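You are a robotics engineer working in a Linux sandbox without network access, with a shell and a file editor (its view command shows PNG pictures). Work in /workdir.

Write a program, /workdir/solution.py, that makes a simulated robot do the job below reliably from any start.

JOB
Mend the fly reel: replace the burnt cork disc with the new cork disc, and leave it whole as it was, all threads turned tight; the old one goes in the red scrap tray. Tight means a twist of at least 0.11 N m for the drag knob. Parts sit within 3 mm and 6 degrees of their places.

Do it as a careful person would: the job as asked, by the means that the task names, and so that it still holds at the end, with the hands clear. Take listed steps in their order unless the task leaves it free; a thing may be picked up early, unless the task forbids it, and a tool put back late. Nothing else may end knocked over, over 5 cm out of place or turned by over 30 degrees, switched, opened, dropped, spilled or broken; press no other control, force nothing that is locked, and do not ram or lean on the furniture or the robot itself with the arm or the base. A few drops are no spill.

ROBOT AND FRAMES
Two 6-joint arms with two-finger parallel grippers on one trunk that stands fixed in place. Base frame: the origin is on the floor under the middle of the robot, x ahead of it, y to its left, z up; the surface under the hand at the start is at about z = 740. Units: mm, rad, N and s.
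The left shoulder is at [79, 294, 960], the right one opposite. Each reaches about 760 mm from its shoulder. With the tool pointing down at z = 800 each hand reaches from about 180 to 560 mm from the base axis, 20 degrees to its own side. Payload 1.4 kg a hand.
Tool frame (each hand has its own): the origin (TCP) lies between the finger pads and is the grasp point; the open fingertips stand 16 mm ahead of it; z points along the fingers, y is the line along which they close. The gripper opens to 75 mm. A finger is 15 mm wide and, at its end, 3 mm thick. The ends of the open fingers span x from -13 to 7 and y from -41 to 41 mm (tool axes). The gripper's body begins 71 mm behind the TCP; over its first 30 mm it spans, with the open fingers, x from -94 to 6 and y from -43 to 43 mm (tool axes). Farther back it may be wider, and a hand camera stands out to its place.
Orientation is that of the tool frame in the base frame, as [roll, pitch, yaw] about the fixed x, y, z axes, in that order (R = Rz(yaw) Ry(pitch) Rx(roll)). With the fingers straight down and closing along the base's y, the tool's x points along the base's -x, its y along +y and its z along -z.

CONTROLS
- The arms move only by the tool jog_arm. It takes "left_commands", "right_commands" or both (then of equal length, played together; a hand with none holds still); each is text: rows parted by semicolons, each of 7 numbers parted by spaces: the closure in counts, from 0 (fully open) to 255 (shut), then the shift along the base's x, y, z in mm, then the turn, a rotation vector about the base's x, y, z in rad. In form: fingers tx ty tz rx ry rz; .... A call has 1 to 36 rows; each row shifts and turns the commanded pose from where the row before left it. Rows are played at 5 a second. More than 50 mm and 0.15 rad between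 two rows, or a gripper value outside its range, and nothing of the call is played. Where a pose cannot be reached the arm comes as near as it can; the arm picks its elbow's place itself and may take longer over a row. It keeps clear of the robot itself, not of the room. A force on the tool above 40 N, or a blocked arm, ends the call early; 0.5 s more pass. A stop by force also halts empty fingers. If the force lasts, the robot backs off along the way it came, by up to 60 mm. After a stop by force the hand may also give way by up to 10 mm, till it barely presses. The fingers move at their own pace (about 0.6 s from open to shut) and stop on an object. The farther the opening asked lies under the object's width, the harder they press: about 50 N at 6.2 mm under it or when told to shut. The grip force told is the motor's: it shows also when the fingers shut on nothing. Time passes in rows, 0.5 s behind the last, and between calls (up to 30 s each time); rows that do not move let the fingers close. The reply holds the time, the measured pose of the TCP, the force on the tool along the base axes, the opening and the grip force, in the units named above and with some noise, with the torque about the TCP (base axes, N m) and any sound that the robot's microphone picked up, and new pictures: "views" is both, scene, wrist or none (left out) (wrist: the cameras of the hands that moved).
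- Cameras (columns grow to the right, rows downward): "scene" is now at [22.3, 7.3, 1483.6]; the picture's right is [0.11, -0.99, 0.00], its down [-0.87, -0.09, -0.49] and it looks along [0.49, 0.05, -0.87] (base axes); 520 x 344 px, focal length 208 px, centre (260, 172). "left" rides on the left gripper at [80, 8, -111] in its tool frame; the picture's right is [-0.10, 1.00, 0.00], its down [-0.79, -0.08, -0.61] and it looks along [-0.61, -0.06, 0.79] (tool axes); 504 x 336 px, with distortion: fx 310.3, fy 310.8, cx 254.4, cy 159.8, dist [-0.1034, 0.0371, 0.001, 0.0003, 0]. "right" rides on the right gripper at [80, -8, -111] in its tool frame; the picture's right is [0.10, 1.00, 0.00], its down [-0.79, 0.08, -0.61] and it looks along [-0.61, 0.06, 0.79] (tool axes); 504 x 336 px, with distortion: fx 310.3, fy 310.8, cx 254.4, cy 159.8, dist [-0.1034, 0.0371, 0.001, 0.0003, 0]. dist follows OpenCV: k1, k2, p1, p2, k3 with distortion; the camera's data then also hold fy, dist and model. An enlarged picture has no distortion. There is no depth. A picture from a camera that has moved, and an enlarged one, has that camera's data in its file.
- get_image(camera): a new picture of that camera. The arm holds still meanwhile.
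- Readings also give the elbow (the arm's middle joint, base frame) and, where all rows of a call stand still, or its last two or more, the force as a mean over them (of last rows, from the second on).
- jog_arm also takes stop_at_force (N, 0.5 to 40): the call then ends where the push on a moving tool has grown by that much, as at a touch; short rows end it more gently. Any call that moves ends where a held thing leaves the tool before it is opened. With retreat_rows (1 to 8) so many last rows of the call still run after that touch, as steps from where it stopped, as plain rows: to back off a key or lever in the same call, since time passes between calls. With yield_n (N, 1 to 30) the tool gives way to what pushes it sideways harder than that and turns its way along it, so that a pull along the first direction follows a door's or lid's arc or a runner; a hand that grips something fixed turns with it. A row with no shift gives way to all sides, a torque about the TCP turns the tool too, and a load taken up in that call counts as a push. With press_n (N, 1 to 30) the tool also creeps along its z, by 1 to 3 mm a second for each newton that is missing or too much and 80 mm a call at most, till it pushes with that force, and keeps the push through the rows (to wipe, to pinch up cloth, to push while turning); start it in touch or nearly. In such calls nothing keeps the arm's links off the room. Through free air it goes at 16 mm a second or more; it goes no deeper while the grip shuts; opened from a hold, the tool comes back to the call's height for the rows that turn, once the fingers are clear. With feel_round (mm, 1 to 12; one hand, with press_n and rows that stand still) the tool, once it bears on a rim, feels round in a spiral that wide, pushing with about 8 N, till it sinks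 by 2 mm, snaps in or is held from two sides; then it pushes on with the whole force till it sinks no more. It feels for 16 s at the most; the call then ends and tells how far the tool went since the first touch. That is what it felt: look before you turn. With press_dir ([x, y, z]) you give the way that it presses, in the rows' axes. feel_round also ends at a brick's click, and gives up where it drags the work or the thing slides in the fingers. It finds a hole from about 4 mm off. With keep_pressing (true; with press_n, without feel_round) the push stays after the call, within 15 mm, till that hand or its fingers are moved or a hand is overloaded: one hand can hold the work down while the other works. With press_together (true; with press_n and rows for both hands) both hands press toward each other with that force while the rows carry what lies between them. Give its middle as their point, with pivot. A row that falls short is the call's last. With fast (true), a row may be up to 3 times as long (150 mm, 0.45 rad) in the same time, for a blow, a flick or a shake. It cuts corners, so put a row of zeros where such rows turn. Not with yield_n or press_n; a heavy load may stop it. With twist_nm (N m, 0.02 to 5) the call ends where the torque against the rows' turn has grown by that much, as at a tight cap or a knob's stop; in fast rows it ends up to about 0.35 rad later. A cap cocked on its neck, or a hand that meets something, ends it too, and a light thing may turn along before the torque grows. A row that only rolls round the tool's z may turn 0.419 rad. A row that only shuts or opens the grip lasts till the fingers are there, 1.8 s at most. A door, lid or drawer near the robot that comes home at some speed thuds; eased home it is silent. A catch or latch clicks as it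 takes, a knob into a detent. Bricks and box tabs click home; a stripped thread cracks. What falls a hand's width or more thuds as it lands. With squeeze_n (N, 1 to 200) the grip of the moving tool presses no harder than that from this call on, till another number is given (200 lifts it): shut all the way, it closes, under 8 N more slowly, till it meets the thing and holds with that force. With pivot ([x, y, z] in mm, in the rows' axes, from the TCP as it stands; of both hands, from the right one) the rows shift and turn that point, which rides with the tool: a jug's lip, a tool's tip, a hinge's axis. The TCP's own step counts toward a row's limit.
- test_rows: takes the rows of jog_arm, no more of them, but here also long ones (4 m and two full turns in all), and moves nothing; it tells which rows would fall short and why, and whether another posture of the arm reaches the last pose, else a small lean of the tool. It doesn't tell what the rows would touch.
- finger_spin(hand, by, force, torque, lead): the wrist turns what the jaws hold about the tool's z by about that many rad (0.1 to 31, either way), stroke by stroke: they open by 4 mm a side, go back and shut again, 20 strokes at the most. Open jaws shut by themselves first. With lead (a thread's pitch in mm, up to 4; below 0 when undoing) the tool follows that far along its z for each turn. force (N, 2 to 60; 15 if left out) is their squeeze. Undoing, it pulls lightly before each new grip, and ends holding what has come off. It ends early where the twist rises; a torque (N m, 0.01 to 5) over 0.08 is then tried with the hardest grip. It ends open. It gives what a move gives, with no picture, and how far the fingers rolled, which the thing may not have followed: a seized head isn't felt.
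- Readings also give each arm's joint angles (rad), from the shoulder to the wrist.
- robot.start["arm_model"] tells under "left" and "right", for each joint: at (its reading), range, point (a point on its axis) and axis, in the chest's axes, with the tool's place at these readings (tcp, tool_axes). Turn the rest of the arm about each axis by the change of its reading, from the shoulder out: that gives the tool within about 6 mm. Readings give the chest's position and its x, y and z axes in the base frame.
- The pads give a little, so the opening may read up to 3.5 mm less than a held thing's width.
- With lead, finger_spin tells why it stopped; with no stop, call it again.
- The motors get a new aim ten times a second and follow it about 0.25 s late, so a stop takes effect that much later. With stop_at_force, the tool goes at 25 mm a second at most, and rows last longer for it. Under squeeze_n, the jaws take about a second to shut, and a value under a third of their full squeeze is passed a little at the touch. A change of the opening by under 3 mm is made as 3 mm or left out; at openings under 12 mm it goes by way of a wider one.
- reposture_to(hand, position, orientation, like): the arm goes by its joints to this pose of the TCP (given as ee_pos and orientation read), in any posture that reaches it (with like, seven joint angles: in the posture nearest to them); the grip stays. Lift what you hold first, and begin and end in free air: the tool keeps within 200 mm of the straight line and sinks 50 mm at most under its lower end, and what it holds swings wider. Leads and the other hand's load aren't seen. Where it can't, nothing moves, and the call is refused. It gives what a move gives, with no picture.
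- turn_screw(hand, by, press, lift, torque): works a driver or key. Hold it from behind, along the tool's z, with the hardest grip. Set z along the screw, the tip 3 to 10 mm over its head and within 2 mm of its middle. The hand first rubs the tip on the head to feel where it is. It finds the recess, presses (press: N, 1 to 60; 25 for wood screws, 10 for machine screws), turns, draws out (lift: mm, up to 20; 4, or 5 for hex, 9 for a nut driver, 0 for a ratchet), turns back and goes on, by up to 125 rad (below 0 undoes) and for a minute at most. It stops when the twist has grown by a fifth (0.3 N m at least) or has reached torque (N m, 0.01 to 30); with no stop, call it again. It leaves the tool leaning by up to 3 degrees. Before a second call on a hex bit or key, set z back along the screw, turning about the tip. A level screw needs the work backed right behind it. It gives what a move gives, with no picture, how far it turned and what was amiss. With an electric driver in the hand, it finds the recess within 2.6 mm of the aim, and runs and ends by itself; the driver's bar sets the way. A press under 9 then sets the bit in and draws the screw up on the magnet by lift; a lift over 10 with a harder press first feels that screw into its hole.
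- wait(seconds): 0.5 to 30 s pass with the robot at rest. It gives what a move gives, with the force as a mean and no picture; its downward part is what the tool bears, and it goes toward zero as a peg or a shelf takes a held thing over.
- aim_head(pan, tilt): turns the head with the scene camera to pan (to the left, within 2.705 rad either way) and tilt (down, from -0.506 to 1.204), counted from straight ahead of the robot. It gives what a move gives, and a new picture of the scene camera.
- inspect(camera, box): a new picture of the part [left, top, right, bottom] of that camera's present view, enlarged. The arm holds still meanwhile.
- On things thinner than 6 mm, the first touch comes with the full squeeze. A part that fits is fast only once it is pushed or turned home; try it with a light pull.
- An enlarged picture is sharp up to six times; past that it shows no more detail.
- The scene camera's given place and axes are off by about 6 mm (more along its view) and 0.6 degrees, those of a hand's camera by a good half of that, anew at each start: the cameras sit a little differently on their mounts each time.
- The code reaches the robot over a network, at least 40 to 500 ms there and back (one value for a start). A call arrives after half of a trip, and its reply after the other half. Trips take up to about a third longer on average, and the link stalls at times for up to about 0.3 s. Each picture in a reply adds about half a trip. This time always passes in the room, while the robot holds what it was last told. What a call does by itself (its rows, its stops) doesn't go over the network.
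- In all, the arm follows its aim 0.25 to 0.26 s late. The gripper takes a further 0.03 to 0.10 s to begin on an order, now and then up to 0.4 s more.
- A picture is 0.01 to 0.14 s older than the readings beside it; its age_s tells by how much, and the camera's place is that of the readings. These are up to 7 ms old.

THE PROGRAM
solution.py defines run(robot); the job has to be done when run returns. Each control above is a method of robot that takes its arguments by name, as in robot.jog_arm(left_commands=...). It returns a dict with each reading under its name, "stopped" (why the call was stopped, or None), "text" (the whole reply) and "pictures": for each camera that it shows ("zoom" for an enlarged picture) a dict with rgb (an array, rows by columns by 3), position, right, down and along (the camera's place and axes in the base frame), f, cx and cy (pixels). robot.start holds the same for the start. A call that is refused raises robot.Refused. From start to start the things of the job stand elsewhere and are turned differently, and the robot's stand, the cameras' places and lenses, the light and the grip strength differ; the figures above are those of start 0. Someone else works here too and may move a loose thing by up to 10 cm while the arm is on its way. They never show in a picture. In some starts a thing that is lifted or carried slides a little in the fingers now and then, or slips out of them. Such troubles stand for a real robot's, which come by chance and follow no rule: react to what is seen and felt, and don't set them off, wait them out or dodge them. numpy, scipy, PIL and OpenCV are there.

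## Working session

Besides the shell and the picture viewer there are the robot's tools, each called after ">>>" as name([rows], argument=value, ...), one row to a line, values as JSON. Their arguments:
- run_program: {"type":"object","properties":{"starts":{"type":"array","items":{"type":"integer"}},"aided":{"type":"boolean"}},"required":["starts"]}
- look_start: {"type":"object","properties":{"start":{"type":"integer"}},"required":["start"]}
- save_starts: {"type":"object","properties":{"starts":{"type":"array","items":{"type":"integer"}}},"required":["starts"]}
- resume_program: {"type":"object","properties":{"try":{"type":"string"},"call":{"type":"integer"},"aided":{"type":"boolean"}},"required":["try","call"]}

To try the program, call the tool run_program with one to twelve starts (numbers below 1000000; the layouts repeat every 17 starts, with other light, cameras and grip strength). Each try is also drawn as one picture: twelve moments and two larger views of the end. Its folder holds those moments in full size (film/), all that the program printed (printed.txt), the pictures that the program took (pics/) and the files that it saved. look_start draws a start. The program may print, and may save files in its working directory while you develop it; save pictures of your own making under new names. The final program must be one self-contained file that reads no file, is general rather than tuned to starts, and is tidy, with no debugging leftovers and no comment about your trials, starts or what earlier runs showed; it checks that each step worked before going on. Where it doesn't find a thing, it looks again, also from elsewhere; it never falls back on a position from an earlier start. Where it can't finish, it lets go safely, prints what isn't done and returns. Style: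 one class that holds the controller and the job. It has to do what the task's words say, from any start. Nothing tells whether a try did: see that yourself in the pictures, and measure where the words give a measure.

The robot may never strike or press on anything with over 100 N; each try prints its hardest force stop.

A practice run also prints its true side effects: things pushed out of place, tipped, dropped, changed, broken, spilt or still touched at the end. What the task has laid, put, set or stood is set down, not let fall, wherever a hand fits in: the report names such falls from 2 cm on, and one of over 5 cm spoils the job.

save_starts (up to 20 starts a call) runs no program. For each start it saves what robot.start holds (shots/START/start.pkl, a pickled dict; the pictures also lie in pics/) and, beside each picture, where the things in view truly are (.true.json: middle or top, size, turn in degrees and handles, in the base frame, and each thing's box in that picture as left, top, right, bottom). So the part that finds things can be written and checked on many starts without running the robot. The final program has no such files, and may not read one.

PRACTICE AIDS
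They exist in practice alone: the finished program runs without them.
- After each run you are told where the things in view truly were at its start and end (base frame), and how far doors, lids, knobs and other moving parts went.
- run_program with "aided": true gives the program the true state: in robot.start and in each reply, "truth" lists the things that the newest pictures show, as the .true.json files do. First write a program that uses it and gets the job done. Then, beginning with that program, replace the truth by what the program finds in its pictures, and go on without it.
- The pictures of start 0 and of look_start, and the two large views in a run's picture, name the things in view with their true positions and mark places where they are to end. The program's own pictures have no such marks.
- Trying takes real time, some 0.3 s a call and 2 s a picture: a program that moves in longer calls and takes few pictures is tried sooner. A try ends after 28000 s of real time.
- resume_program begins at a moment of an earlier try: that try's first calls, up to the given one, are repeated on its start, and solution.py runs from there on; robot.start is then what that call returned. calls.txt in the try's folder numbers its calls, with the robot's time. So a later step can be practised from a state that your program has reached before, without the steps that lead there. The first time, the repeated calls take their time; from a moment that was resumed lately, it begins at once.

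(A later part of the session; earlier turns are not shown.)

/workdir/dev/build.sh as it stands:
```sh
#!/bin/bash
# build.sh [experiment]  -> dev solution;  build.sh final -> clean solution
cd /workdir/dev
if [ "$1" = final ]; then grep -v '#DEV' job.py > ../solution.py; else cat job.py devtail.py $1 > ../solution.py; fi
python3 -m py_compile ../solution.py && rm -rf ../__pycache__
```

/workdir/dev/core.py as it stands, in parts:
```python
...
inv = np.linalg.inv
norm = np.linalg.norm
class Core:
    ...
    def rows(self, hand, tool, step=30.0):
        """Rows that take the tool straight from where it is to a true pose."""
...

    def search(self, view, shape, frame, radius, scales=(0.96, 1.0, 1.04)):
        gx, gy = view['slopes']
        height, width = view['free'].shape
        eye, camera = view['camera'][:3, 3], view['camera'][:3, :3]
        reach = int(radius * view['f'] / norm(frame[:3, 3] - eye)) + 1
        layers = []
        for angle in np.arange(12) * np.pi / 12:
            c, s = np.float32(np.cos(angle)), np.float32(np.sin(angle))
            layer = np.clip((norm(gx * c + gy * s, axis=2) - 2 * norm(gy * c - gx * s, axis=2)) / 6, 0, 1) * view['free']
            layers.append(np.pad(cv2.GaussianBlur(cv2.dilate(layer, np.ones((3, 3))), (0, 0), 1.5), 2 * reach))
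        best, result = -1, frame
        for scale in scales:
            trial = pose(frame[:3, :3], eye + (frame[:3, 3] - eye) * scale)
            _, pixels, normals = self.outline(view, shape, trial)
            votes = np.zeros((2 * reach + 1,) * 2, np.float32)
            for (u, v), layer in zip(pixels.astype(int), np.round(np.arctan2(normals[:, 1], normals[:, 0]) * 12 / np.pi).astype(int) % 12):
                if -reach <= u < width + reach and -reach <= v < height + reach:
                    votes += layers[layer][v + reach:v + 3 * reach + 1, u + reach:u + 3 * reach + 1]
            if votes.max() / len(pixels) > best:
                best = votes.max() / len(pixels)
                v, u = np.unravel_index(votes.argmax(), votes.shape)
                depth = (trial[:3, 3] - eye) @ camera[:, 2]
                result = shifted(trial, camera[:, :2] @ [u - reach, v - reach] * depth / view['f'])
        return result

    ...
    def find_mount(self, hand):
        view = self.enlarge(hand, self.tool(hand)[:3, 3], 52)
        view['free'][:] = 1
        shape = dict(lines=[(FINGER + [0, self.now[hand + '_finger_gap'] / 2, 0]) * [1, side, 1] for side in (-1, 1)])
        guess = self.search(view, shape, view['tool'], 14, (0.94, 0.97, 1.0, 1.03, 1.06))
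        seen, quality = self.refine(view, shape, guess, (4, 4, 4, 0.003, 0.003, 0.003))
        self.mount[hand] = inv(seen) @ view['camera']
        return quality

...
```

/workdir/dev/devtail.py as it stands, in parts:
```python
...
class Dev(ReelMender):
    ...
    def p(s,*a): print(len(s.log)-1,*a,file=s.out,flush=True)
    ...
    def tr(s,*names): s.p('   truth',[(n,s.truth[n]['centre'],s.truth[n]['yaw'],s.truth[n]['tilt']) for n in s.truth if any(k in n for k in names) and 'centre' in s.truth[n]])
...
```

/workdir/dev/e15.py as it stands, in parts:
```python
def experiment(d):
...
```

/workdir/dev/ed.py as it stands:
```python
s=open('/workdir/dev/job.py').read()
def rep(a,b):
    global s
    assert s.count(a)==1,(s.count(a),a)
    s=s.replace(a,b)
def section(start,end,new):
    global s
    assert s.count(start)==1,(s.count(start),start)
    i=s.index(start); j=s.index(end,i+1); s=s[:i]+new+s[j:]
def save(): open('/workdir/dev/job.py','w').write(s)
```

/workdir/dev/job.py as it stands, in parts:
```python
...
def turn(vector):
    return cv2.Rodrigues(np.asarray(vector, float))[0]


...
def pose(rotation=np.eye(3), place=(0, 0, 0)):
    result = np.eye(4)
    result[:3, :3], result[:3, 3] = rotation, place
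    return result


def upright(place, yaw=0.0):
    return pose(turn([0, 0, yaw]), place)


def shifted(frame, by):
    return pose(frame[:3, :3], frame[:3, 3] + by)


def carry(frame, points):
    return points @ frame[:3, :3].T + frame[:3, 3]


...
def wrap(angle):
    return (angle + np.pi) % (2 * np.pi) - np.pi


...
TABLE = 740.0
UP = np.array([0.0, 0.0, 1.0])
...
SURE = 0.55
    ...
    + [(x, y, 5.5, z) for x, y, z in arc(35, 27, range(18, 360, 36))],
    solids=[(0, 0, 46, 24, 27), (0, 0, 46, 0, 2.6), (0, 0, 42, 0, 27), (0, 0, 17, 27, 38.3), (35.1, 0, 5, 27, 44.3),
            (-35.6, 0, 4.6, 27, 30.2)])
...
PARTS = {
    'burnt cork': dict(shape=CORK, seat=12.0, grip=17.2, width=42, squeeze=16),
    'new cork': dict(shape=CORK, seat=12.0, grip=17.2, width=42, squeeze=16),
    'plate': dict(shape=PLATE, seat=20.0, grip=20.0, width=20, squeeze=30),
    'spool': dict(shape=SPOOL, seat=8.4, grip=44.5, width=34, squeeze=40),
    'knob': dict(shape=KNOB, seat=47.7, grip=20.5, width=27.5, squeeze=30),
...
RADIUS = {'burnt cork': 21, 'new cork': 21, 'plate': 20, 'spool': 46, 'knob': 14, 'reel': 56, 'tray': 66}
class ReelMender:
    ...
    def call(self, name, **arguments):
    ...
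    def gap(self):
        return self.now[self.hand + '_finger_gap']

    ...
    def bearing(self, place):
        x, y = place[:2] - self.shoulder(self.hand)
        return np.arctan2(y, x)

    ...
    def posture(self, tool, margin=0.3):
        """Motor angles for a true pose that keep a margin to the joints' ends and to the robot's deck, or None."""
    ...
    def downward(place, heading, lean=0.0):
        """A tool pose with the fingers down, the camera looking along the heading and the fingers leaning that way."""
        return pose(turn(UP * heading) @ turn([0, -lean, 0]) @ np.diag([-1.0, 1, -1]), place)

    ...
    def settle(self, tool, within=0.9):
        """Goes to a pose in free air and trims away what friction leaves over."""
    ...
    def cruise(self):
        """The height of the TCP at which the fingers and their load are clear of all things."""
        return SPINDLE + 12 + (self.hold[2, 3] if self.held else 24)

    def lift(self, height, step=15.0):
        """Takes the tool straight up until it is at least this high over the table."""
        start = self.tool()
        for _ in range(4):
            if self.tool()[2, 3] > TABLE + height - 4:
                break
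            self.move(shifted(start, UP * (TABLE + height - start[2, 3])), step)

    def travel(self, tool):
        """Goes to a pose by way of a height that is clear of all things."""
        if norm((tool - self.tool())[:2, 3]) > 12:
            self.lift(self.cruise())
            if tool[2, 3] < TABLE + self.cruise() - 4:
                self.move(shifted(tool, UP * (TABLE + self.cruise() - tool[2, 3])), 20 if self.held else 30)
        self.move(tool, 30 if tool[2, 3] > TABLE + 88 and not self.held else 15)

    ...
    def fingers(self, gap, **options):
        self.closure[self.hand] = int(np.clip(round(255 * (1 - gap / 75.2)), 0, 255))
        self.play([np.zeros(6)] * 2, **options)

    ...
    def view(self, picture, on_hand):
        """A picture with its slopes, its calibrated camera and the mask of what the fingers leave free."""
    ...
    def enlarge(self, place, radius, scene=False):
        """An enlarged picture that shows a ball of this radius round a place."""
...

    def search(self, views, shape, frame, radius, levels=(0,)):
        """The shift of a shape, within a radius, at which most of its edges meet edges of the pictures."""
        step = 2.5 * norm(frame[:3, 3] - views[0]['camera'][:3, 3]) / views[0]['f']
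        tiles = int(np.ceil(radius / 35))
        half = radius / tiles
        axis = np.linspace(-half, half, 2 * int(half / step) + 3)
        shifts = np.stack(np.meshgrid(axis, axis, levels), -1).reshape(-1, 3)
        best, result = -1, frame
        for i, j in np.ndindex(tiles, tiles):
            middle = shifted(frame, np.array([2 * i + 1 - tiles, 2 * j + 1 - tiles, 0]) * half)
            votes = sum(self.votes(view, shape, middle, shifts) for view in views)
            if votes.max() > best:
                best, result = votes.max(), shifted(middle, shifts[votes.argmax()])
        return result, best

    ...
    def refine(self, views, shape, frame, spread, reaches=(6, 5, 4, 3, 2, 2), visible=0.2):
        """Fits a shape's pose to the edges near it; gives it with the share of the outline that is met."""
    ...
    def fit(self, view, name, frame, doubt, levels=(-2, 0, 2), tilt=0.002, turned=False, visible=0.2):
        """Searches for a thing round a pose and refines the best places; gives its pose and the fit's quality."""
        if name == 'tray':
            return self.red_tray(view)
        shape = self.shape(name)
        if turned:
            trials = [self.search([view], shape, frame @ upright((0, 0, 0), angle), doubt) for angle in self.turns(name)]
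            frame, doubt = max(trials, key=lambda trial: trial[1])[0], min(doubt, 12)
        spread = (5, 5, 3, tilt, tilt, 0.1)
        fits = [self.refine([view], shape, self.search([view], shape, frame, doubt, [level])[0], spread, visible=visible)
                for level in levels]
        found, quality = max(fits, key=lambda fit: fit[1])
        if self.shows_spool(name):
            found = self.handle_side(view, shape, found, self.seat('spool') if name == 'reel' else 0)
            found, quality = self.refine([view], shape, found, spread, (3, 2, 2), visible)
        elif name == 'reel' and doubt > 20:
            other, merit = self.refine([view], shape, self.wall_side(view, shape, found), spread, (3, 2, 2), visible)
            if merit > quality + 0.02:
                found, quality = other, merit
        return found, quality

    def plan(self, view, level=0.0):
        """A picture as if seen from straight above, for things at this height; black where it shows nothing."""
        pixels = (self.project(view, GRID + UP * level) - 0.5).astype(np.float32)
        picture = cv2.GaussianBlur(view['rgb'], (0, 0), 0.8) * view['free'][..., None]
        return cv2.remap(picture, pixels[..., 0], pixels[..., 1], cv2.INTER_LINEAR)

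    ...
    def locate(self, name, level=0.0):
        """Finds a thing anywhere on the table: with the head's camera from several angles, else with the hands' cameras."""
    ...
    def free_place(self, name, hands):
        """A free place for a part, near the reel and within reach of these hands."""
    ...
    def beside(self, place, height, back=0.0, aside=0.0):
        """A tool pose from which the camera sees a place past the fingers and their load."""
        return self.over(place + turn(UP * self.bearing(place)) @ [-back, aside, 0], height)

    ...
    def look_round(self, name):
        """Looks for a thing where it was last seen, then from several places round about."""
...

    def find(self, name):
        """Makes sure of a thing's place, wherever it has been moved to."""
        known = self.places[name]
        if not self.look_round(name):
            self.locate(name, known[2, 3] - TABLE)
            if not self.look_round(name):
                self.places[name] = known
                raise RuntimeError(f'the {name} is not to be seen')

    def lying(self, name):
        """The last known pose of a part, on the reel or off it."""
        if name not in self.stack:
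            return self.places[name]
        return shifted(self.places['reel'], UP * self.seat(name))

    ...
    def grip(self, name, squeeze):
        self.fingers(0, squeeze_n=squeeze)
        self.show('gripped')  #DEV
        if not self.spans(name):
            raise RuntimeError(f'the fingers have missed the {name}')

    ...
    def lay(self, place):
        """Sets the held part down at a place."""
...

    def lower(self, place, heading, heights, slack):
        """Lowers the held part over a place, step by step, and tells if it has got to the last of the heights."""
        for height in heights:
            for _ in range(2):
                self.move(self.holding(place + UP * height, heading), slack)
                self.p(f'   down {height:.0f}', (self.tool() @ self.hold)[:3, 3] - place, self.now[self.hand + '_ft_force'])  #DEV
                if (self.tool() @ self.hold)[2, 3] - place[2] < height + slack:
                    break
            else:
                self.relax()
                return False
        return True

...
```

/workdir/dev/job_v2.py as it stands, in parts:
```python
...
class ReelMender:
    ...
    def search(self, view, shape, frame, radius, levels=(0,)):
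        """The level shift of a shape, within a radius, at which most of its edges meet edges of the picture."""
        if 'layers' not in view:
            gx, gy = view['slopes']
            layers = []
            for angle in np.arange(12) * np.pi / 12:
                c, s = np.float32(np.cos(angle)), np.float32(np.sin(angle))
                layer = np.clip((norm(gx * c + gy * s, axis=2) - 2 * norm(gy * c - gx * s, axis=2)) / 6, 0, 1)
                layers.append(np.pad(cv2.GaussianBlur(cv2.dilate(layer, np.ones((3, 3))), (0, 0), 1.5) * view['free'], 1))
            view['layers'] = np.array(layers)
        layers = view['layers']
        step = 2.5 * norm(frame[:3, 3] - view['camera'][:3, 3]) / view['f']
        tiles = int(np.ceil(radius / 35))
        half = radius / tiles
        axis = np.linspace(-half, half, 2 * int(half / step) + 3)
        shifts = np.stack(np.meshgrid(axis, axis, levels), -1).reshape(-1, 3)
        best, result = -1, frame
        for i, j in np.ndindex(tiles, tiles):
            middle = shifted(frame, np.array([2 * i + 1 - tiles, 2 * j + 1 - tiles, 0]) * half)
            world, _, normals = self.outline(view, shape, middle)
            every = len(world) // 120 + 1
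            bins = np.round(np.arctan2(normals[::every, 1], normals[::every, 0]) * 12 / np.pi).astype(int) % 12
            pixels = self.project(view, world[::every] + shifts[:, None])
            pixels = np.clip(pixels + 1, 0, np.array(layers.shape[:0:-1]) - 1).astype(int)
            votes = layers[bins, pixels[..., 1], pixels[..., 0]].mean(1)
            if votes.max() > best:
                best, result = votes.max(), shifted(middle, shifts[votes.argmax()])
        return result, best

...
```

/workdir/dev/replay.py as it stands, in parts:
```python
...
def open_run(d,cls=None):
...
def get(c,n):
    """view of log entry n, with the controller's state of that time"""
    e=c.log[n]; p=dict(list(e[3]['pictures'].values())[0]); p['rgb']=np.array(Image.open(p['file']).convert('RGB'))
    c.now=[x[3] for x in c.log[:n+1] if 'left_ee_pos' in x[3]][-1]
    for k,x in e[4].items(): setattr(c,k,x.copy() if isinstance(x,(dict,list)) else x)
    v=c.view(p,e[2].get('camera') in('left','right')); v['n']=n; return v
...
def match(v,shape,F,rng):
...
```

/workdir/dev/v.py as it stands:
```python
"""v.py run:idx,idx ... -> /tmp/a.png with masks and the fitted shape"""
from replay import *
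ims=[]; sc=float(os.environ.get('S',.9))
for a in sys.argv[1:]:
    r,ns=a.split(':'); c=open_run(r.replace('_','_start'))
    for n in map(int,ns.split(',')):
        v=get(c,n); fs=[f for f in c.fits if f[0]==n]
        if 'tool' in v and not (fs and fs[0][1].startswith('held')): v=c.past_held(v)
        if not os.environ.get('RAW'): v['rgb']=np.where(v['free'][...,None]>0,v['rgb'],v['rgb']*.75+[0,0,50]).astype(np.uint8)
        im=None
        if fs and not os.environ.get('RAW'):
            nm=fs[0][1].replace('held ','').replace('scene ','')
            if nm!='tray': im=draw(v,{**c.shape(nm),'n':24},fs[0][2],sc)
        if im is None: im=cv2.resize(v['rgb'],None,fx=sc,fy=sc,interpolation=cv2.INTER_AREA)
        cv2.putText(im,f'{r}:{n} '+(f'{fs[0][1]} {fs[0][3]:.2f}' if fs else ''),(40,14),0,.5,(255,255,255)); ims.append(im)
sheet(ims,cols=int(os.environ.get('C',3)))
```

```bash
cd /workdir/dev && cat e13.py | head -40 && cat > /tmp/p.py <<'E'
from ed import *
rep("""    def plan(self, view, level=0.0):
""","""    def fit_leaning(self, views, name, place):
        \"\"\"The pose of a part that leans on something near a place, and the fit's quality, from several views.\"\"\"
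        shape = self.shape(name)
        shape = dict(shape, rings=[ring for ring in shape['rings'] if ring[:2] == (0, 0)] + shape.get('under', []))
        trials = []
        for tilt in np.radians([1, 15, 30, 45]):
            for way in np.arange(0, 2 * np.pi, 0.35 / np.sin(tilt)):
                frame = pose(turn(turn(UP * way) @ [tilt, 0, 0]), place) @ upright((0, 0, 12 - PARTS[name]['grip']))
                finds = [self.search(views[0], shape, shifted(frame, UP * level), 105) for level in (12, 32, 52)]
                frame = max(finds, key=lambda find: find[1])[0]
                sight = (frame - views[0]['camera'])[:3, 3]
                shifts = np.outer(np.arange(-24, 25, 2), sight / sight[2])
                votes = sum(self.votes(view, shape, frame, shifts) for view in views)
                trials.append((shifted(frame, shifts[votes.argmax()]), votes.max()))
        trials.sort(key=lambda trial: -trial[1])
        fits = [self.refine(views, shape, frame, (5, 5, 5, 0.2, 0.2, 0.2), visible=0.5) for frame, _ in trials[:10]]
        return max(fits, key=lambda fit: fit[1])

    def plan(self, view, level=0.0):
""")
rep("def search(self, views, shape","def search(self, view, shape")
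rep("norm(frame[:3, 3] - views[0]['camera'][:3, 3]) / views[0]['f']","norm(frame[:3, 3] - view['camera'][:3, 3]) / view['f']")
rep("votes = sum(self.votes(view, shape, middle, shifts) for view in views)","votes = self.votes(view, shape, middle, shifts)")
rep("edges meet edges of the pictures.","edges meet edges of the picture.")
import ed
ed.s=ed.s.replace("self.search([view],","self.search(view,")
rep("""    solids=[(0, 0, 46, 24, 27),""","""    under=[(0, 0, 46, 0)],
    solids=[(0, 0, 46, 24, 27),""")
save()
E
PYTHONPATH=.:$PYTHONPATH python3 /tmp/p.py && cat > t3.py <<'E'
from replay import *
import multiprocessing as mp,time,re
KEY={'knob':'drag knob','spool':'reel spool','plate':'ratchet plate','burnt cork':'burnt cork disc'}
def one(a):
    r,n,name=a; c=open_run(r); ns=[e[0] for e in c.log[:n+1] if e[1]=='inspect'][-4:]
    V=[get(c,k) for k in ns]; T=lambda k:[t for e in c.log[:n+1] for t in e[3].get('truth') or [] if t['name']==k][-1]
    t=T(KEY[name]); f=T('reel frame'); ax=np.array(f['centre'][:2])-6*np.array([-np.sin(np.radians(f['yaw'])),np.cos(np.radians(f['yaw']))])
    if not 5<t['tilt']<60 and name!='knob': return None
    t0=time.time(); F,q=c.fit_leaning([V[3],V[1],V[2]],name,np.r_[c.places[name][:2,3],TABLE])
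    cen=carry(F,UP*t['size'][2]/2); want=np.array(t['centre'])+np.r_[c.places['reel'][:2,3]-ax,0]
    return f"{r[9:]:>2} {name:10} q {q:.2f} tilt {np.degrees(np.arccos(F[2,2])):.0f} true {t['tilt']} err {(cen-want).round()} {time.time()-t0:.0f}s"
if __name__=='__main__':
    A=[(os.path.basename(d),int(m[1]),m[2]) for d in glob.glob('../runs/020_*') for l in open(d+'/out.txt') if (m:=re.match(r'(\d+) DROP (.*?) r ',l))]
    A=sorted([a for a in A if len(sys.argv)<2 or a[2] in sys.argv[1:]],key=lambda a:(a[2],int(a[0][9:])))
    with mp.Pool(2) as p: print('\n'.join(x for x in p.map(one,A,1) if x))
E
time python3 t3.py
```

```text
def drop(d,name,rng,far):
    a=rng.uniform(0,6.28); r=rng.uniform(4,far)
    d.move(shifted(d.tool(),r*np.array([np.cos(a),np.sin(a),0])),20)
    F=d.tool()@d.hold; d.held=None; d.fingers(d.gap()+4); d.fingers(60)
    d.places[name]=upright(np.r_[F[:2,3],TABLE],yaw_of(F))
    p=d.places[name][:3,3]
    for back,aside,h in ((0,0,110),(60,70,150),(60,-70,150),(20,0,170)):
        d.travel(d.beside(p,h,back,aside)); d.enlarge(p,100)
    key={'knob':'drag knob','spool':'reel spool','plate':'ratchet plate','burnt cork':'burnt cork disc'}[name]
    t=d.truth[key]; f=d.truth['reel frame']; ax=np.array(f['centre'][:2])-6*np.array([-np.sin(np.radians(f['yaw'])),np.cos(np.radians(f['yaw']))])
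    d.p('DROP',name,'r',round(r),'off',round(norm(np.array(t['centre'][:2])-ax)),'z',t['centre'][2],t['foot_top_z'],'tilt',t['tilt'],'frame',f['tilt'])
def experiment(d):
    rng=np.random.default_rng(int(abs(d.now['left_ft_force'][0])*1000+abs(d.now['right_ee_pos'][0])*10+d.now['pictures']['scene']['rgb'].sum()))
    d.attempt(d.find_things)
    for h in d.hands: d.attempt(d.calibrate,h)
    d.attempt(d.unscrew); h=d.nearest('reel'); R=lambda:d.places['reel'][:3,3]
    d.pick('knob',h,R()); drop(d,'knob',rng,60)
    d.attempt(d.take_off,'spool')
    d.pick('plate',h,R()); drop(d,'plate',rng,60)
    try: d.pick('burnt cork',h,R()); drop(d,'burnt cork',rng,60)
    except RuntimeError as e: d.p('TROUBLE',e); d.recover()
    d.pick('spool',h,R()); d.travel(d.holding(R()+UP*70,d.heading(d.tool()))); drop(d,'spool',rng,90)
 0 burnt cork q 0.74 tilt 15 true 12 err [ 1. -0. -5.] 6s
 2 burnt cork q 0.52 tilt 25 true 28 err [ 3.  1. -3.] 6s
 3 burnt cork q 0.61 tilt 24 true 12 err [ 1. -0.  0.] 5s
 7 burnt cork q 0.67 tilt 13 true 14 err [  3.   2. -10.] 5s
 8 burnt cork q 0.90 tilt 23 true 18 err [-10.  -3.  -6.] 5s
 9 burnt cork q 0.68 tilt 29 true 12 err [ 3. -1. -3.] 5s
 0 knob       q 0.44 tilt 18 true 90 err [  1.   6. -12.] 3s
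 2 knob       q 0.68 tilt 46 true 180 err [167. -71.  11.] 3s
 3 knob       q 0.72 tilt 49 true 180 err [-87.   4.  13.] 3s
 6 knob       q 0.51 tilt 26 true 36 err [ 4.  1. -5.] 3s
 7 knob       q 0.58 tilt 55 true 52 err [ 37.  -8. -41.] 3s
 8 knob       q 0.51 tilt 48 true 90 err [ 25.  14. -36.] 3s
 9 knob       q 0.53 tilt 53 true 5 err [ 39.   7. -40.] 3s
10 knob       q 0.65 tilt 49 true 90 err [ -4.  56. -25.] 3s
11 knob       q 0.47 tilt 14 true 90 err [-0. -0. -4.] 3s
12 knob       q 0.59 tilt 45 true 180 err [ 92. -59.  27.] 3s
 0 plate      q 0.64 tilt 27 true 28 err [ 1.  1. -3.] 5s
 2 plate      q 0.57 tilt 22 true 23 err [ 1.  1. -2.] 5s
 8 plate      q 0.72 tilt 25 true 27 err [ 2.  4. -5.] 5s
 0 spool      q 0.67 tilt 9 true 8 err [ 0. -0. -2.] 5s
 2 spool      q 0.67 tilt 19 true 18 err [ 2.  1. -3.] 5s
 6 spool      q 0.60 tilt 25 true 26 err [-1.  2. -1.] 5s
 7 spool      q 0.77 tilt 11 true 11 err [-1. -1. -3.] 5s
 8 spool      q 0.77 tilt 50 true 51 err [-9. -4. -6.] 5s
12 spool      q 0.75 tilt 29 true 29 err [ 4.  1. -5.] 5s
real	0m58.545s
user	1m48.628s
sys	0m2.761s
```

```bash
cd /workdir/dev && cat > /tmp/p.py <<'E'
from ed import *
section("    def find(self, name):","    def lying",'''    def find(self, name):
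        """Makes sure of a thing's place, wherever it has been moved to or has fallen."""
        known = self.places[name]
        if self.look_round(name) or name == self.missing and name != 'knob' and self.lay_flat(name):
            return
        self.locate(name, known[2, 3] - TABLE)
        if not self.look_round(name):
            self.places[name] = known
            raise RuntimeError(f'the {name} is not to be seen')

''')
rep("""    def lower(self, place""","""    def lay_flat(self, name):
        \"\"\"Takes up a fallen part that leans on something and sets it down flat; tells if there was such a part.\"\"\"
        part, place, views = PARTS[name], self.places[name][:3, 3], []
        for back, aside in ((40, 0), (60, 70), (60, -70)):
            self.travel(self.beside(place, 165, back, aside))
            views.append(self.enlarge(place, 110))
        frame, quality = self.fit_leaning(views, name, place)
        tilt, uphill = np.arccos(frame[2, 2]), np.arctan2(-frame[1, 2], -frame[0, 2])
        self.p('   LEANING', name, round(quality, 2), carry(frame, UP * (part['grip'] - 12)), np.degrees([tilt, uphill])); self.tr(name, 'frame')  #DEV
        if quality < SURE - 0.05 or tilt > 1:
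            return False
        if abs(wrap(uphill - self.bearing(place))) > np.pi / 2:
            tilt, uphill = -tilt, uphill + np.pi
        for lean in np.linspace(np.clip(tilt, -0.35, 0.55), 0, 4):
            tool = self.downward(carry(frame, UP * (part['grip'] - 12)), uphill, lean) @ upright((0, 0, -12))
            if all(self.posture(shifted(tool, UP * clear), 0.5) is not None for clear in (0, 90)):
                break
        self.fingers(part['width'] + 13)
        for clear in (50, 20, 0):
            self.settle(shifted(tool, UP * clear), 1.5)
        self.grip(name, part['squeeze'])
        self.held, self.hold, self.missing, self.lean = name, inv(tool) @ frame, None, lean - tilt
        self.lift(self.cruise() + RADIUS[name] * abs(np.sin(tilt)), 7)
        self.lay(self.free_place(name, [self.hand]))
        return True

    def lower(self, place""")
save()
E
PYTHONPATH=.:$PYTHONPATH python3 /tmp/p.py && cat > e17.py <<'E'
KEY={'knob':'drag knob','spool':'reel spool','plate':'ratchet plate','burnt cork':'burnt cork disc','new cork':'new cork disc'}
class Chaos(Dev):
    """one forced drop per listed part in the lateral carry near the reel"""
    def play(s,rows,**o):
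        if s.held in s.at and s.missing is None:
            p=(s.tool()@s.hold)[:3,3]; P=p+np.cumsum([r[:3] for r in rows],0); R=s.places['reel'][:3,3]
            r0=norm((p-R)[:2]); r=norm((P-R)[:,:2],axis=1); k=np.where(((r-s.at[s.held])*(r0-s.at[s.held])<0)&(P[:,2]>TABLE+60))[0]
            if len(k):
                want=s.at.pop(s.held); Dev.play(s,rows[:k[0]+1]); c=int(255*(1-(s.gap()+5)/75.2))
                s.call('jog_arm',**{s.hand+'_commands':f'{c} 0 0 0 0 0 0;{c} 0 0 0 0 0 0;255 0 0 0 0 0 0;255 0 0 0 0 0 0;255 0 0 0 0 0 0;255 0 0 0 0 0 0;255 0 0 0 0 0 0'})
                s.call('get_image',camera='scene'); s.call('get_image',camera=s.hand); t=s.truth[KEY[s.held]]
                s.p('DROP',s.held,'r',round(r[k[0]]),'z',t['centre'][2],'tilt',t['tilt']); rows=[np.zeros(6)]*2
        Dev.play(s,rows,**o)
    def tighten(s): pass
def run(robot):
    d=Chaos(robot); rng=np.random.default_rng(int(d.now['pictures']['scene']['rgb'].sum()))
    d.at={'spool':rng.uniform(5,90),'burnt cork':rng.uniform(5,60),'new cork':rng.uniform(10,70)}
    if rng.random()<0.4: d.at['plate']=rng.uniform(5,60)
    try: experiment(d)
    except Exception as e: traceback.print_exc(file=d.out); print(repr(e)[:90])
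    finally: d.save(); d.out.flush()
E
./build.sh e17.py
```

```text
(no output)
```

>>> run_program(starts=[105,106,107,108,109,110,111,112], aided=true)

```text
start 105: the program ran to its end; ended at 933 s after 442 calls; force stops 0; side effects: reel burnt was dropped, not set down; picture: runs/027_start105/film.png
truly, at the start (base frame, mm): reel frame middle [331.0, -2.0, 769.0], turned -62.0 degrees; new cork disc middle [348.0, 362.0, 760.0], turned -104.0 degrees; reel spool middle [325.0, -4.0, 771.0], turned -62.0 degrees; drag knob middle [325.0, -4.0, 797.0], turned -62.0 degrees; red scrap tray top [464.0, -193.0, 744.0], turned 116.0 degrees; scrap tray middle [464.0, -193.0, 751.0], turned -64.0 degrees; reel service board middle [399.0, 306.0, 750.0], turned -104.0 degrees; leaflet middle [670.0, 26.0, 873.0], turned -95.0 degrees
truly, at the end (base frame, mm): reel frame middle [237.0, 69.0, 769.0], turned -76.0 degrees; new cork disc middle [348.0, 362.0, 760.0], turned -104.0 degrees; ratchet plate middle [305.0, -216.0, 746.0], turned -58.0 degrees; reel spool middle [429.0, -67.0, 762.0], turned -70.0 degrees; drag knob middle [305.0, -134.0, 749.0], turned -57.0 degrees; burnt cork disc middle [247.0, 29.0, 748.0], turned -81.0 degrees; red scrap tray top [464.0, -193.0, 744.0], turned 116.0 degrees; reel service board middle [399.0, 306.0, 750.0], turned -104.0 degrees
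Stopped because something is in the way of the fingers. Not done: lay the burnt cork in the tray; put on the new cork; put on the plate; put on the spool; put on the knob; tighten the knob.

start 106: the program ran to its end; ended at 1086 s after 604 calls; force stops 0; side effects: none; picture: runs/027_start106/film.png
truly, at the start (base frame, mm): reel frame middle [349.0, 56.0, 769.0], turned -122.0 degrees; new cork disc middle [354.0, 342.0, 760.0], turned -102.0 degrees; reel spool middle [344.0, 60.0, 771.0], turned -122.0 degrees; drag knob middle [344.0, 60.0, 797.0], turned -122.0 degrees; reel service board middle [406.0, 288.0, 750.0], turned -102.0 degrees; scrap tray middle [416.0, -191.0, 751.0], turned -63.0 degrees; leaflet middle [662.0, 95.0, 873.0], turned -96.0 degrees
truly, at the end (base frame, mm): reel frame middle [348.0, 56.0, 769.0], turned -118.0 degrees; new cork disc middle [354.0, 342.0, 760.0], turned -102.0 degrees; ratchet plate middle [377.0, 85.0, 750.0], turned -117.0 degrees; reel spool middle [332.0, -31.0, 764.0], turned -125.0 degrees; drag knob middle [320.0, 164.0, 749.0], turned -112.0 degrees; burnt cork disc middle [349.0, 30.0, 761.0], turned 160.0 degrees; red scrap tray top [416.0, -191.0, 744.0], turned 117.0 degrees; reel service board middle [406.0, 288.0, 750.0], turned -102.0 degrees; scrap tray middle [416.0, -191.0, 751.0], turned -63.0 degrees
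Stopped because the burnt cork is not to be seen. Not done: lay the burnt cork in the tray; put on the new cork; put on the plate; put on the spool; put on the knob; tighten the knob.

start 107: the program ran to its end; ended at 1009 s after 584 calls; force stops 0; side effects: none; picture: runs/027_start107/film.png
truly, at the start (base frame, mm): reel frame middle [450.0, -130.0, 769.0], turned -60.0 degrees; new cork disc middle [386.0, 196.0, 760.0], turned -93.0 degrees; reel spool middle [445.0, -133.0, 771.0], turned -60.0 degrees; drag knob middle [445.0, -133.0, 797.0], turned -60.0 degrees; red scrap tray top [446.0, -297.0, 744.0], turned 87.0 degrees; scrap tray middle [446.0, -297.0, 751.0], turned -93.0 degrees; reel service board middle [445.0, 151.0, 750.0], turned -93.0 degrees; leaflet middle [706.0, 48.0, 873.0], turned -94.0 degrees
truly, at the end (base frame, mm): reel frame middle [441.0, -113.0, 769.0], turned -56.0 degrees; new cork disc middle [436.0, -117.0, 756.0], turned -96.0 degrees; reel spool middle [436.0, -117.0, 771.0], turned -56.0 degrees; drag knob middle [436.0, -117.0, 803.0], turned -35.0 degrees; burnt cork disc middle [444.0, -302.0, 748.0], turned -85.0 degrees; red scrap tray top [446.0, -300.0, 744.0], turned 87.0 degrees; scrap tray middle [446.0, -300.0, 751.0], turned -93.0 degrees

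start 108: the program ran to its end; ended at 1309 s after 817 calls; force stops 0; side effects: none; picture: runs/027_start108/film.png
truly, at the start (base frame, mm): reel frame middle [385.0, 24.0, 769.0], turned -97.0 degrees; new cork disc middle [318.0, 286.0, 760.0], turned -85.0 degrees; reel spool middle [379.0, 25.0, 771.0], turned -97.0 degrees; drag knob middle [379.0, 25.0, 797.0], turned -97.0 degrees; red scrap tray top [432.0, -200.0, 744.0], turned 88.0 degrees; reel service board middle [383.0, 249.0, 750.0], turned -85.0 degrees; scrap tray middle [432.0, -200.0, 751.0], turned -92.0 degrees; leaflet middle [619.0, -8.0, 873.0], turned -92.0 degrees
truly, at the end (base frame, mm): reel frame middle [386.0, 33.0, 769.0], turned -95.0 degrees; new cork disc middle [380.0, 34.0, 756.0], turned -118.0 degrees; ratchet plate middle [380.0, 34.0, 766.0], turned -96.0 degrees; reel spool middle [380.0, 34.0, 771.0], turned -96.0 degrees; drag knob middle [380.0, 34.0, 803.0], turned -86.0 degrees; burnt cork disc middle [432.0, -202.0, 748.0], turned -46.0 degrees; red scrap tray top [432.0, -200.0, 744.0], turned 88.0 degrees; reel service board middle [383.0, 249.0, 750.0], turned -85.0 degrees; scrap tray middle [432.0, -200.0, 751.0], turned -92.0 degrees

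start 109: the program ran to its end; ended at 1170 s after 531 calls; force stops 0; side effects: none; picture: runs/027_start109/film.png
truly, at the start (base frame, mm): reel frame middle [438.0, -51.0, 769.0], turned -82.0 degrees; new cork disc middle [406.0, 234.0, 760.0], turned -70.0 degrees; reel spool middle [432.0, -52.0, 771.0], turned -82.0 degrees; drag knob middle [432.0, -52.0, 797.0], turned -82.0 degrees; red scrap tray top [458.0, -217.0, 744.0], turned 98.0 degrees; scrap tray middle [458.0, -217.0, 751.0], turned -82.0 degrees; reel service board middle [479.0, 216.0, 750.0], turned -70.0 degrees
truly, at the end (base frame, mm): reel frame middle [428.0, -41.0, 769.0], turned -81.0 degrees; new cork disc middle [435.0, 8.0, 748.0], turned 62.0 degrees; ratchet plate middle [327.0, -199.0, 746.0], turned -77.0 degrees; reel spool middle [322.0, 16.0, 762.0], turned -111.0 degrees; drag knob middle [330.0, -118.0, 749.0], turned -72.0 degrees; burnt cork disc middle [455.0, -220.0, 748.0], turned -102.0 degrees; red scrap tray top [458.0, -217.0, 744.0], turned 98.0 degrees; scrap tray middle [458.0, -217.0, 751.0], turned -82.0 degrees; reel service board middle [479.0, 216.0, 750.0], turned -70.0 degrees
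Stopped because the new cork is no longer where it was. Not done: put on the new cork; put on the plate; put on the spool; put on the knob; tighten the knob.

start 110: the program ran to its end; ended at 907 s after 474 calls; force stops 0; side effects: none; picture: runs/027_start110/film.png
truly, at the start (base frame, mm): reel frame middle [443.0, 84.0, 769.0], turned -125.0 degrees; new cork disc middle [421.0, 332.0, 760.0], turned -84.0 degrees; reel spool middle [438.0, 87.0, 771.0], turned -125.0 degrees; drag knob middle [438.0, 87.0, 797.0], turned -125.0 degrees; red scrap tray top [514.0, -221.0, 744.0], turned 94.0 degrees; reel service board middle [487.0, 297.0, 750.0], turned -84.0 degrees; scrap tray middle [514.0, -221.0, 751.0], turned -86.0 degrees; leaflet middle [765.0, 132.0, 873.0], turned -84.0 degrees
truly, at the end (base frame, mm): reel frame middle [462.0, 63.0, 769.0], turned -138.0 degrees; new cork disc middle [421.0, 332.0, 760.0], turned -84.0 degrees; ratchet plate middle [450.0, 99.0, 750.0], turned -133.0 degrees; reel spool middle [385.0, 19.0, 764.0], turned -136.0 degrees; drag knob middle [356.0, 172.0, 749.0], turned -119.0 degrees; burnt cork disc middle [475.0, 46.0, 753.0], turned -8.0 degrees; red scrap tray top [514.0, -221.0, 744.0], turned 94.0 degrees; reel service board middle [487.0, 297.0, 750.0], turned -84.0 degrees
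Stopped because the burnt cork is no longer where it was. Not done: lay the burnt cork in the tray; put on the new cork; put on the plate; put on the spool; put on the knob; tighten the knob.

start 111: the program ran to its end; ended at 974 s after 452 calls; force stops 0; side effects: none; picture: runs/027_start111/film.png
truly, at the start (base frame, mm): reel frame middle [321.0, 7.0, 769.0], turned -74.0 degrees; new cork disc middle [358.0, 289.0, 760.0], turned -79.0 degrees; reel spool middle [315.0, 6.0, 771.0], turned -74.0 degrees; drag knob middle [315.0, 6.0, 797.0], turned -74.0 degrees; reel service board middle [427.0, 260.0, 750.0], turned -79.0 degrees; scrap tray middle [413.0, -186.0, 751.0], turned -65.0 degrees; leaflet middle [666.0, 14.0, 873.0], turned -88.0 degrees
truly, at the end (base frame, mm): reel frame middle [314.0, 6.0, 769.0], turned -72.0 degrees; new cork disc middle [321.0, 62.0, 747.0], turned -113.0 degrees; ratchet plate middle [264.0, -78.0, 746.0], turned -65.0 degrees; reel spool middle [409.0, 116.0, 762.0], turned -65.0 degrees; drag knob middle [310.0, 123.0, 749.0], turned -62.0 degrees; burnt cork disc middle [415.0, -190.0, 748.0], turned -107.0 degrees; red scrap tray top [415.0, -190.0, 744.0], turned 114.0 degrees; reel service board middle [427.0, 260.0, 750.0], turned -79.0 degrees; scrap tray middle [415.0, -190.0, 751.0], turned -66.0 degrees
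Stopped because the new cork is no longer where it was. Not done: put on the new cork; put on the plate; put on the spool; put on the knob; tighten the knob.

start 112: the program ran to its end; ended at 1430 s after 879 calls; force stops 0; side effects: none; picture: runs/027_start112/film.png
truly, at the start (base frame, mm): reel frame middle [459.0, -54.0, 769.0], turned -109.0 degrees; new cork disc middle [361.0, 289.0, 760.0], turned -99.0 degrees; reel spool middle [453.0, -52.0, 771.0], turned -109.0 degrees; drag knob middle [453.0, -52.0, 797.0], turned -109.0 degrees; red scrap tray top [474.0, -254.0, 744.0], turned 117.0 degrees; scrap tray middle [474.0, -254.0, 751.0], turned -63.0 degrees; reel service board middle [416.0, 238.0, 750.0], turned -99.0 degrees; leaflet middle [661.0, -51.0, 873.0], turned -90.0 degrees
truly, at the end (base frame, mm): reel frame middle [455.0, -54.0, 769.0], turned -105.0 degrees; new cork disc middle [416.0, -22.0, 764.0], turned -59.0 degrees; ratchet plate middle [406.0, -154.0, 746.0], turned -107.0 degrees; reel spool middle [322.0, -30.0, 762.0], turned -115.0 degrees; drag knob middle [345.0, -118.0, 749.0], turned -104.0 degrees; burnt cork disc middle [472.0, -257.0, 748.0], turned -130.0 degrees; red scrap tray top [474.0, -254.0, 744.0], turned 117.0 degrees; reel service board middle [416.0, 238.0, 750.0], turned -99.0 degrees; scrap tray middle [474.0, -254.0, 751.0], turned -63.0 degrees
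Stopped because the new cork is not to be seen. Not done: put on the new cork; put on the plate; put on the spool; put on the knob; tighten the knob.
```

```bash
cd /workdir && for d in runs/027_*; do echo "== ${d##*start}"; grep -E "DROP|LEANING|TROUBLE|DONE|Error|LAY|PUT" $d/out.txt | grep -v "has slipped" | sed 's/  */ /g; s/TROUBLE the/T/; s/\[.*\] \[/[/' | awk '/DROP/{f=1} f{printf "%s | ", substr($0,1,62)}' | cut -c1-1100; echo; done
```

```text
== 105
250 DROP spool r 53 z 781.0 tilt 29 | 269 LEANING spool 0.66 [ 28.06 140.93] | 281 LAY spool [437.5 -62.5 740. ] | 306 LAY plate [ 310. -212.5 740. ] | 334 DROP burnt cork r 35 z 748.0 tilt 0 | 358 TROUBLE something is in the way of the fingers | 380 TROUBLE something is in the way of the fingers | 402 TROUBLE something is in the way of the fingers | 412 TROUBLE something is in the way of the fingers | 420 TROUBLE something is in the way of the fingers | 429 TROUBLE something is in the way of the fingers | 438 TROUBLE something is in the way of the fingers | 

== 106
246 DROP spool r 86 z 764.0 tilt 3 | 264 LAY plate [405. 155. 740.] | 268 DROP plate r 27 z 758.0 tilt 27 | 295 LEANING plate 0.62 [ 53.68 148.28] | 306 TROUBLE something is in the way of the fingers | 328 T reel is no longer where it was | 354 DROP burnt cork r 17 z 762.0 tilt 134 | 375 LEANING burnt cork 0.56 [ 45.18 -82.35] | 384 TROUBLE something is in the way of the fingers | 407 LEANING burnt cork 0.51 [ 3.13 -111.44] | 408 T right hand does not reach [372. 92. 834.] | 428 LEANING burnt cork 0.5 [ 1.43 -136.48] | 465 T burnt cork is not to be seen | 486 LEANING burnt cork 0.56 [ 44.71 -102.7 ] | 487 T right hand does not reach [432. 176. 831.] | 507 LEANING burnt cork 0.47 [28.75 73.17] | 544 T burnt cork is not to be seen | 565 LEANING burnt cork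 0.49 [ 41.81 -86.75] | 602 T burnt cork is not to be seen | 

== 107
266 DROP spool r 52 z 779.0 tilt 24 | 285 LEANING spool 0.65 [ 24.46 -74.13] | 297 LAY spool [320. -95. 740.] | 323 LAY plate [400. -12.5 740. ] | 327 DROP plate r 41 z 750.0 tilt 0 | 361 DROP burnt cork r 45 z 748.0 tilt 0 | 393 LAY burnt cork [ 440. -295. 744.] | 421 LAY new cork [395. -7.5 740. ] | 447 PUT ON new cork | 451 DROP new cork r 14 z 756.0 tilt 0 | 485 PUT ON plate | 519 PUT ON spool | 546 T knob is no longer where it was | 568 PUT ON knob | 582 DONE | 

== 108
271 DROP spool r 83 z 765.0 tilt 3 | 292 LAY plate [420. 127.5 740. ] | 321 DROP burnt cork r 50 z 765.0 tilt 109 | 343 LEANING burnt cork 0.48 [55.41 32.72] | 388 T burnt cork is not to be seen | 406 LEANING burnt cork 0.49 [54.95 37.7 ] | 461 T burnt cork is not to be seen | 480 LEANING burnt cork 0.51 [58.62 33.51] | 525 T burnt cork is not to be seen | 543 LEANING burnt cork 0.52 [56.48 32.65] | 551 LAY burnt cork [ 310. -150. 740.] | 576 LAY burnt cork [ 430. -205. 744.] | 603 PUT ON new cork | 607 DROP new cork r 33 z 748.0 tilt 0 | 626 PUT ON new cork | 669 PUT ON plate | 714 T spool is no longer where it was | 739 TROUBLE something is in the way of the fingers | 767 PUT ON spool | 801 PUT ON knob | 815 DONE | 

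== 109
261 DROP spool r 15 z 787.0 tilt 30 | 282 LEANING spool 0.69 [ 29.63 -94.54] | 293 LAY spool [310. 5. 740.] | 322 LAY plate [ 315. -215. 740.] | 351 DROP burnt cork r 45 z 748.0 tilt 0 | 379 LAY burnt cork [ 445. -232.5 744. ] | 405 LAY new cork [400. 37.5 740. ] | 437 PUT ON new cork | 441 DROP new cork r 27 z 748.0 tilt 169 | 461 T new cork is no longer where it was | 469 T new cork is no longer where it was | 478 T new cork is no longer where it was | 487 T new cork is no longer where it was | 501 T new cork is no longer where it was | 510 T new cork is no longer where it was | 527 T new cork is no longer where it was | 

== 110
248 DROP spool r 92 z 764.0 tilt 3 | 266 LAY plate [342.5 257.5 740. ] | 270 DROP plate r 29 z 758.0 tilt 28 | 288 LAY burnt cork [342.5 -67.5 740. ] | 292 DROP burnt cork r 31 z 753.0 tilt 167 | 318 LEANING burnt cork 0.59 [ 9.39 150.48] | 326 TROUBLE something is in the way of the fingers | 352 LEANING burnt cork 0.59 [ 11.1 124.29] | 359 TROUBLE something is in the way of the fingers | 383 LEANING burnt cork 0.58 [22.72 4.77] | 395 TROUBLE something is in the way of the fingers | 422 T burnt cork is no longer where it was | 434 T burnt cork is no longer where it was | 450 T burnt cork is no longer where it was | 470 T burnt cork is no longer where it was | 

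== 111
229 DROP spool r 52 z 782.0 tilt 29 | 248 LEANING spool 0.65 [ 30.39 -73.19] | 257 LAY spool [410. 115. 740.] | 282 LAY plate [ 310. -100. 740.] | 286 DROP plate r 61 z 748.0 tilt 7 | 308 DROP burnt cork r 52 z 748.0 tilt 0 | 330 LAY burnt cork [ 412.5 -187.5 744. ] | 358 PUT ON new cork | 362 DROP new cork r 36 z 747.0 tilt 8 | 380 T new cork is no longer where it was | 389 T new cork is no longer where it was | 403 T new cork is no longer where it was | 418 T new cork is no longer where it was | 426 T new cork is no longer where it was | 440 T new cork is no longer where it was | 448 T new cork is no longer where it was | 

== 112
252 DROP spool r 51 z 777.0 tilt 21 | 271 LEANING spool 0.84 [ 21.85 -14.54] | 285 LAY spool [320. -40. 740.] | 309 LAY plate [ 402.5 -165. 740. ] | 338 DROP burnt cork r 54 z 748.0 tilt 10 | 362 TROUBLE something is in the way of the fingers | 385 TROUBLE something is in the way of the fingers | 393 T burnt cork is no longer where it was | 411 LAY burnt cork [ 470. -267.5 744. ] | 437 LAY new cork [390. 25. 740.] | 467 PUT ON new cork | 471 DROP new cork r 21 z 764.0 tilt 113 | 490 LEANING new cork 0.35 [ 46.02 117.43] | 535 T new cork is not to be seen | 553 LEANING new cork 0.34 [32.46 88.81] | 598 T new cork is not to be seen | 616 LEANING new cork 0.36 [ 31.39 172.65] | 661 T new cork is not to be seen | 679 LEANING new cork 0.36 [51.92 52.71] | 724 T new cork is not to be seen | 742 LEANING new cork 0.75 [ 44.16 179.46] | 743 T right hand does not reach [549. 68. 834.] | 761 LEANING new cork 0.33 [ 30.65 166.5 ] | 806 T new cork is not to be seen | 824 LEANING new cork 0.37 [ 30.12 170.22] | 877 T new cork is not to be seen | 
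```

```bash
cd /workdir && awk '$1>=444 && $1<=480' runs/027_start109/out.txt | grep "see\|TROU" | cut -c1-110 | head -12; awk '$1>=365 && $1<=404' runs/027_start111/out.txt | grep "see\|TROU" | cut -c1-110 | head -14; cd dev; n1=$(awk '$1>=444 && /TROUBLE/{print $1; exit}' ../runs/027_start109/out.txt); python3 v.py 027_109:461,469 027_111:380,389 027_105:349 027_110:318
```

```text
447   see new cork 0.26 [423.6  -57.52 734.93] [0. 0.] -54.6 in tool [ -5.13 -16.63  98.8 ]
449   see new cork 0.83 [428.35  -2.37 741.15] [0. 0.] -54.6 in tool [-82.27 -54.32 147.76]
451   see new cork 0.59 [425.97  -6.4  744.6 ] [-0.01  0.  ] -54.6 in tool [-13.55  -3.86  95.94]
454   see new cork 0.54 [425.14  -7.1  745.88] [-0.    0.01] -54.6 in tool [-15.67   0.44  88.64]
456   see new cork 0.62 [422.67  -5.32 746.07] [-0.  0.] -54.6 in tool [-47.71 -73.82 138.06]
458   see new cork 0.59 [424.93  -6.81 745.88] [-0.    0.01] -54.6 in tool [-16.17  -5.1   94.24]
461   see new cork 0.4 [425.73  -0.25 742.45] [0.01 0.01] -54.6 in tool [-3.99  1.2  41.85]
461 TROUBLE the new cork is no longer where it was
466   see new cork 0.6 [425.26  -6.83 745.82] [-0.01  0.01] -54.6 in tool [-19.95  -2.08  86.24]
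469   see new cork 0.47 [425.29  -4.03 743.46] [0.01 0.01] -54.6 in tool [ 0.09  1.32 42.5 ]
469 TROUBLE the new cork is no longer where it was
475   see new cork 0.6 [425.66  -6.43 745.09] [-0.    0.01] -54.6 in tool [-19.37  -2.53  86.53]
368   see new cork 0.68 [321.15  62.13 743.21] [0.   0.01] -40.6 in tool [ 8.88 11.23 91.8 ]
371   see new cork 0.7 [322.12  63.23 743.3 ] [-0.    0.01] -40.6 in tool [-1.03  3.01 91.2 ]
374   see new cork 0.55 [321.58  62.82 741.34] [0.01 0.02] -40.6 in tool [-0.88 -0.73 37.66]
380   see new cork 0.52 [320.8   61.83 741.88] [0.01 0.02] -40.6 in tool [ 0.19 -1.03 18.28]
380 TROUBLE the new cork is no longer where it was
386   see new cork 0.73 [320.96  62.6  743.68] [-0.    0.01] -40.6 in tool [ 0.58 -1.08 92.09]
389   see new cork 0.54 [320.92  61.96 741.5 ] [0.01 0.01] -40.6 in tool [-1.17 -0.03 39.19]
389 TROUBLE the new cork is no longer where it was
394   see new cork 0.69 [321.36  63.98 744.91] [-0.    0.01] -40.6 in tool [ 0.02  1.14 88.77]
397   see new cork 0.55 [321.71  62.81 741.82] [0.01 0.01] -40.6 in tool [-0.28 -0.15 40.75]
403   see new cork 0.52 [321.81  62.48 741.73] [0.01 0.01] -40.6 in tool [-1.34 -0.19 18.37]
403 TROUBLE the new cork is no longer where it was
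```

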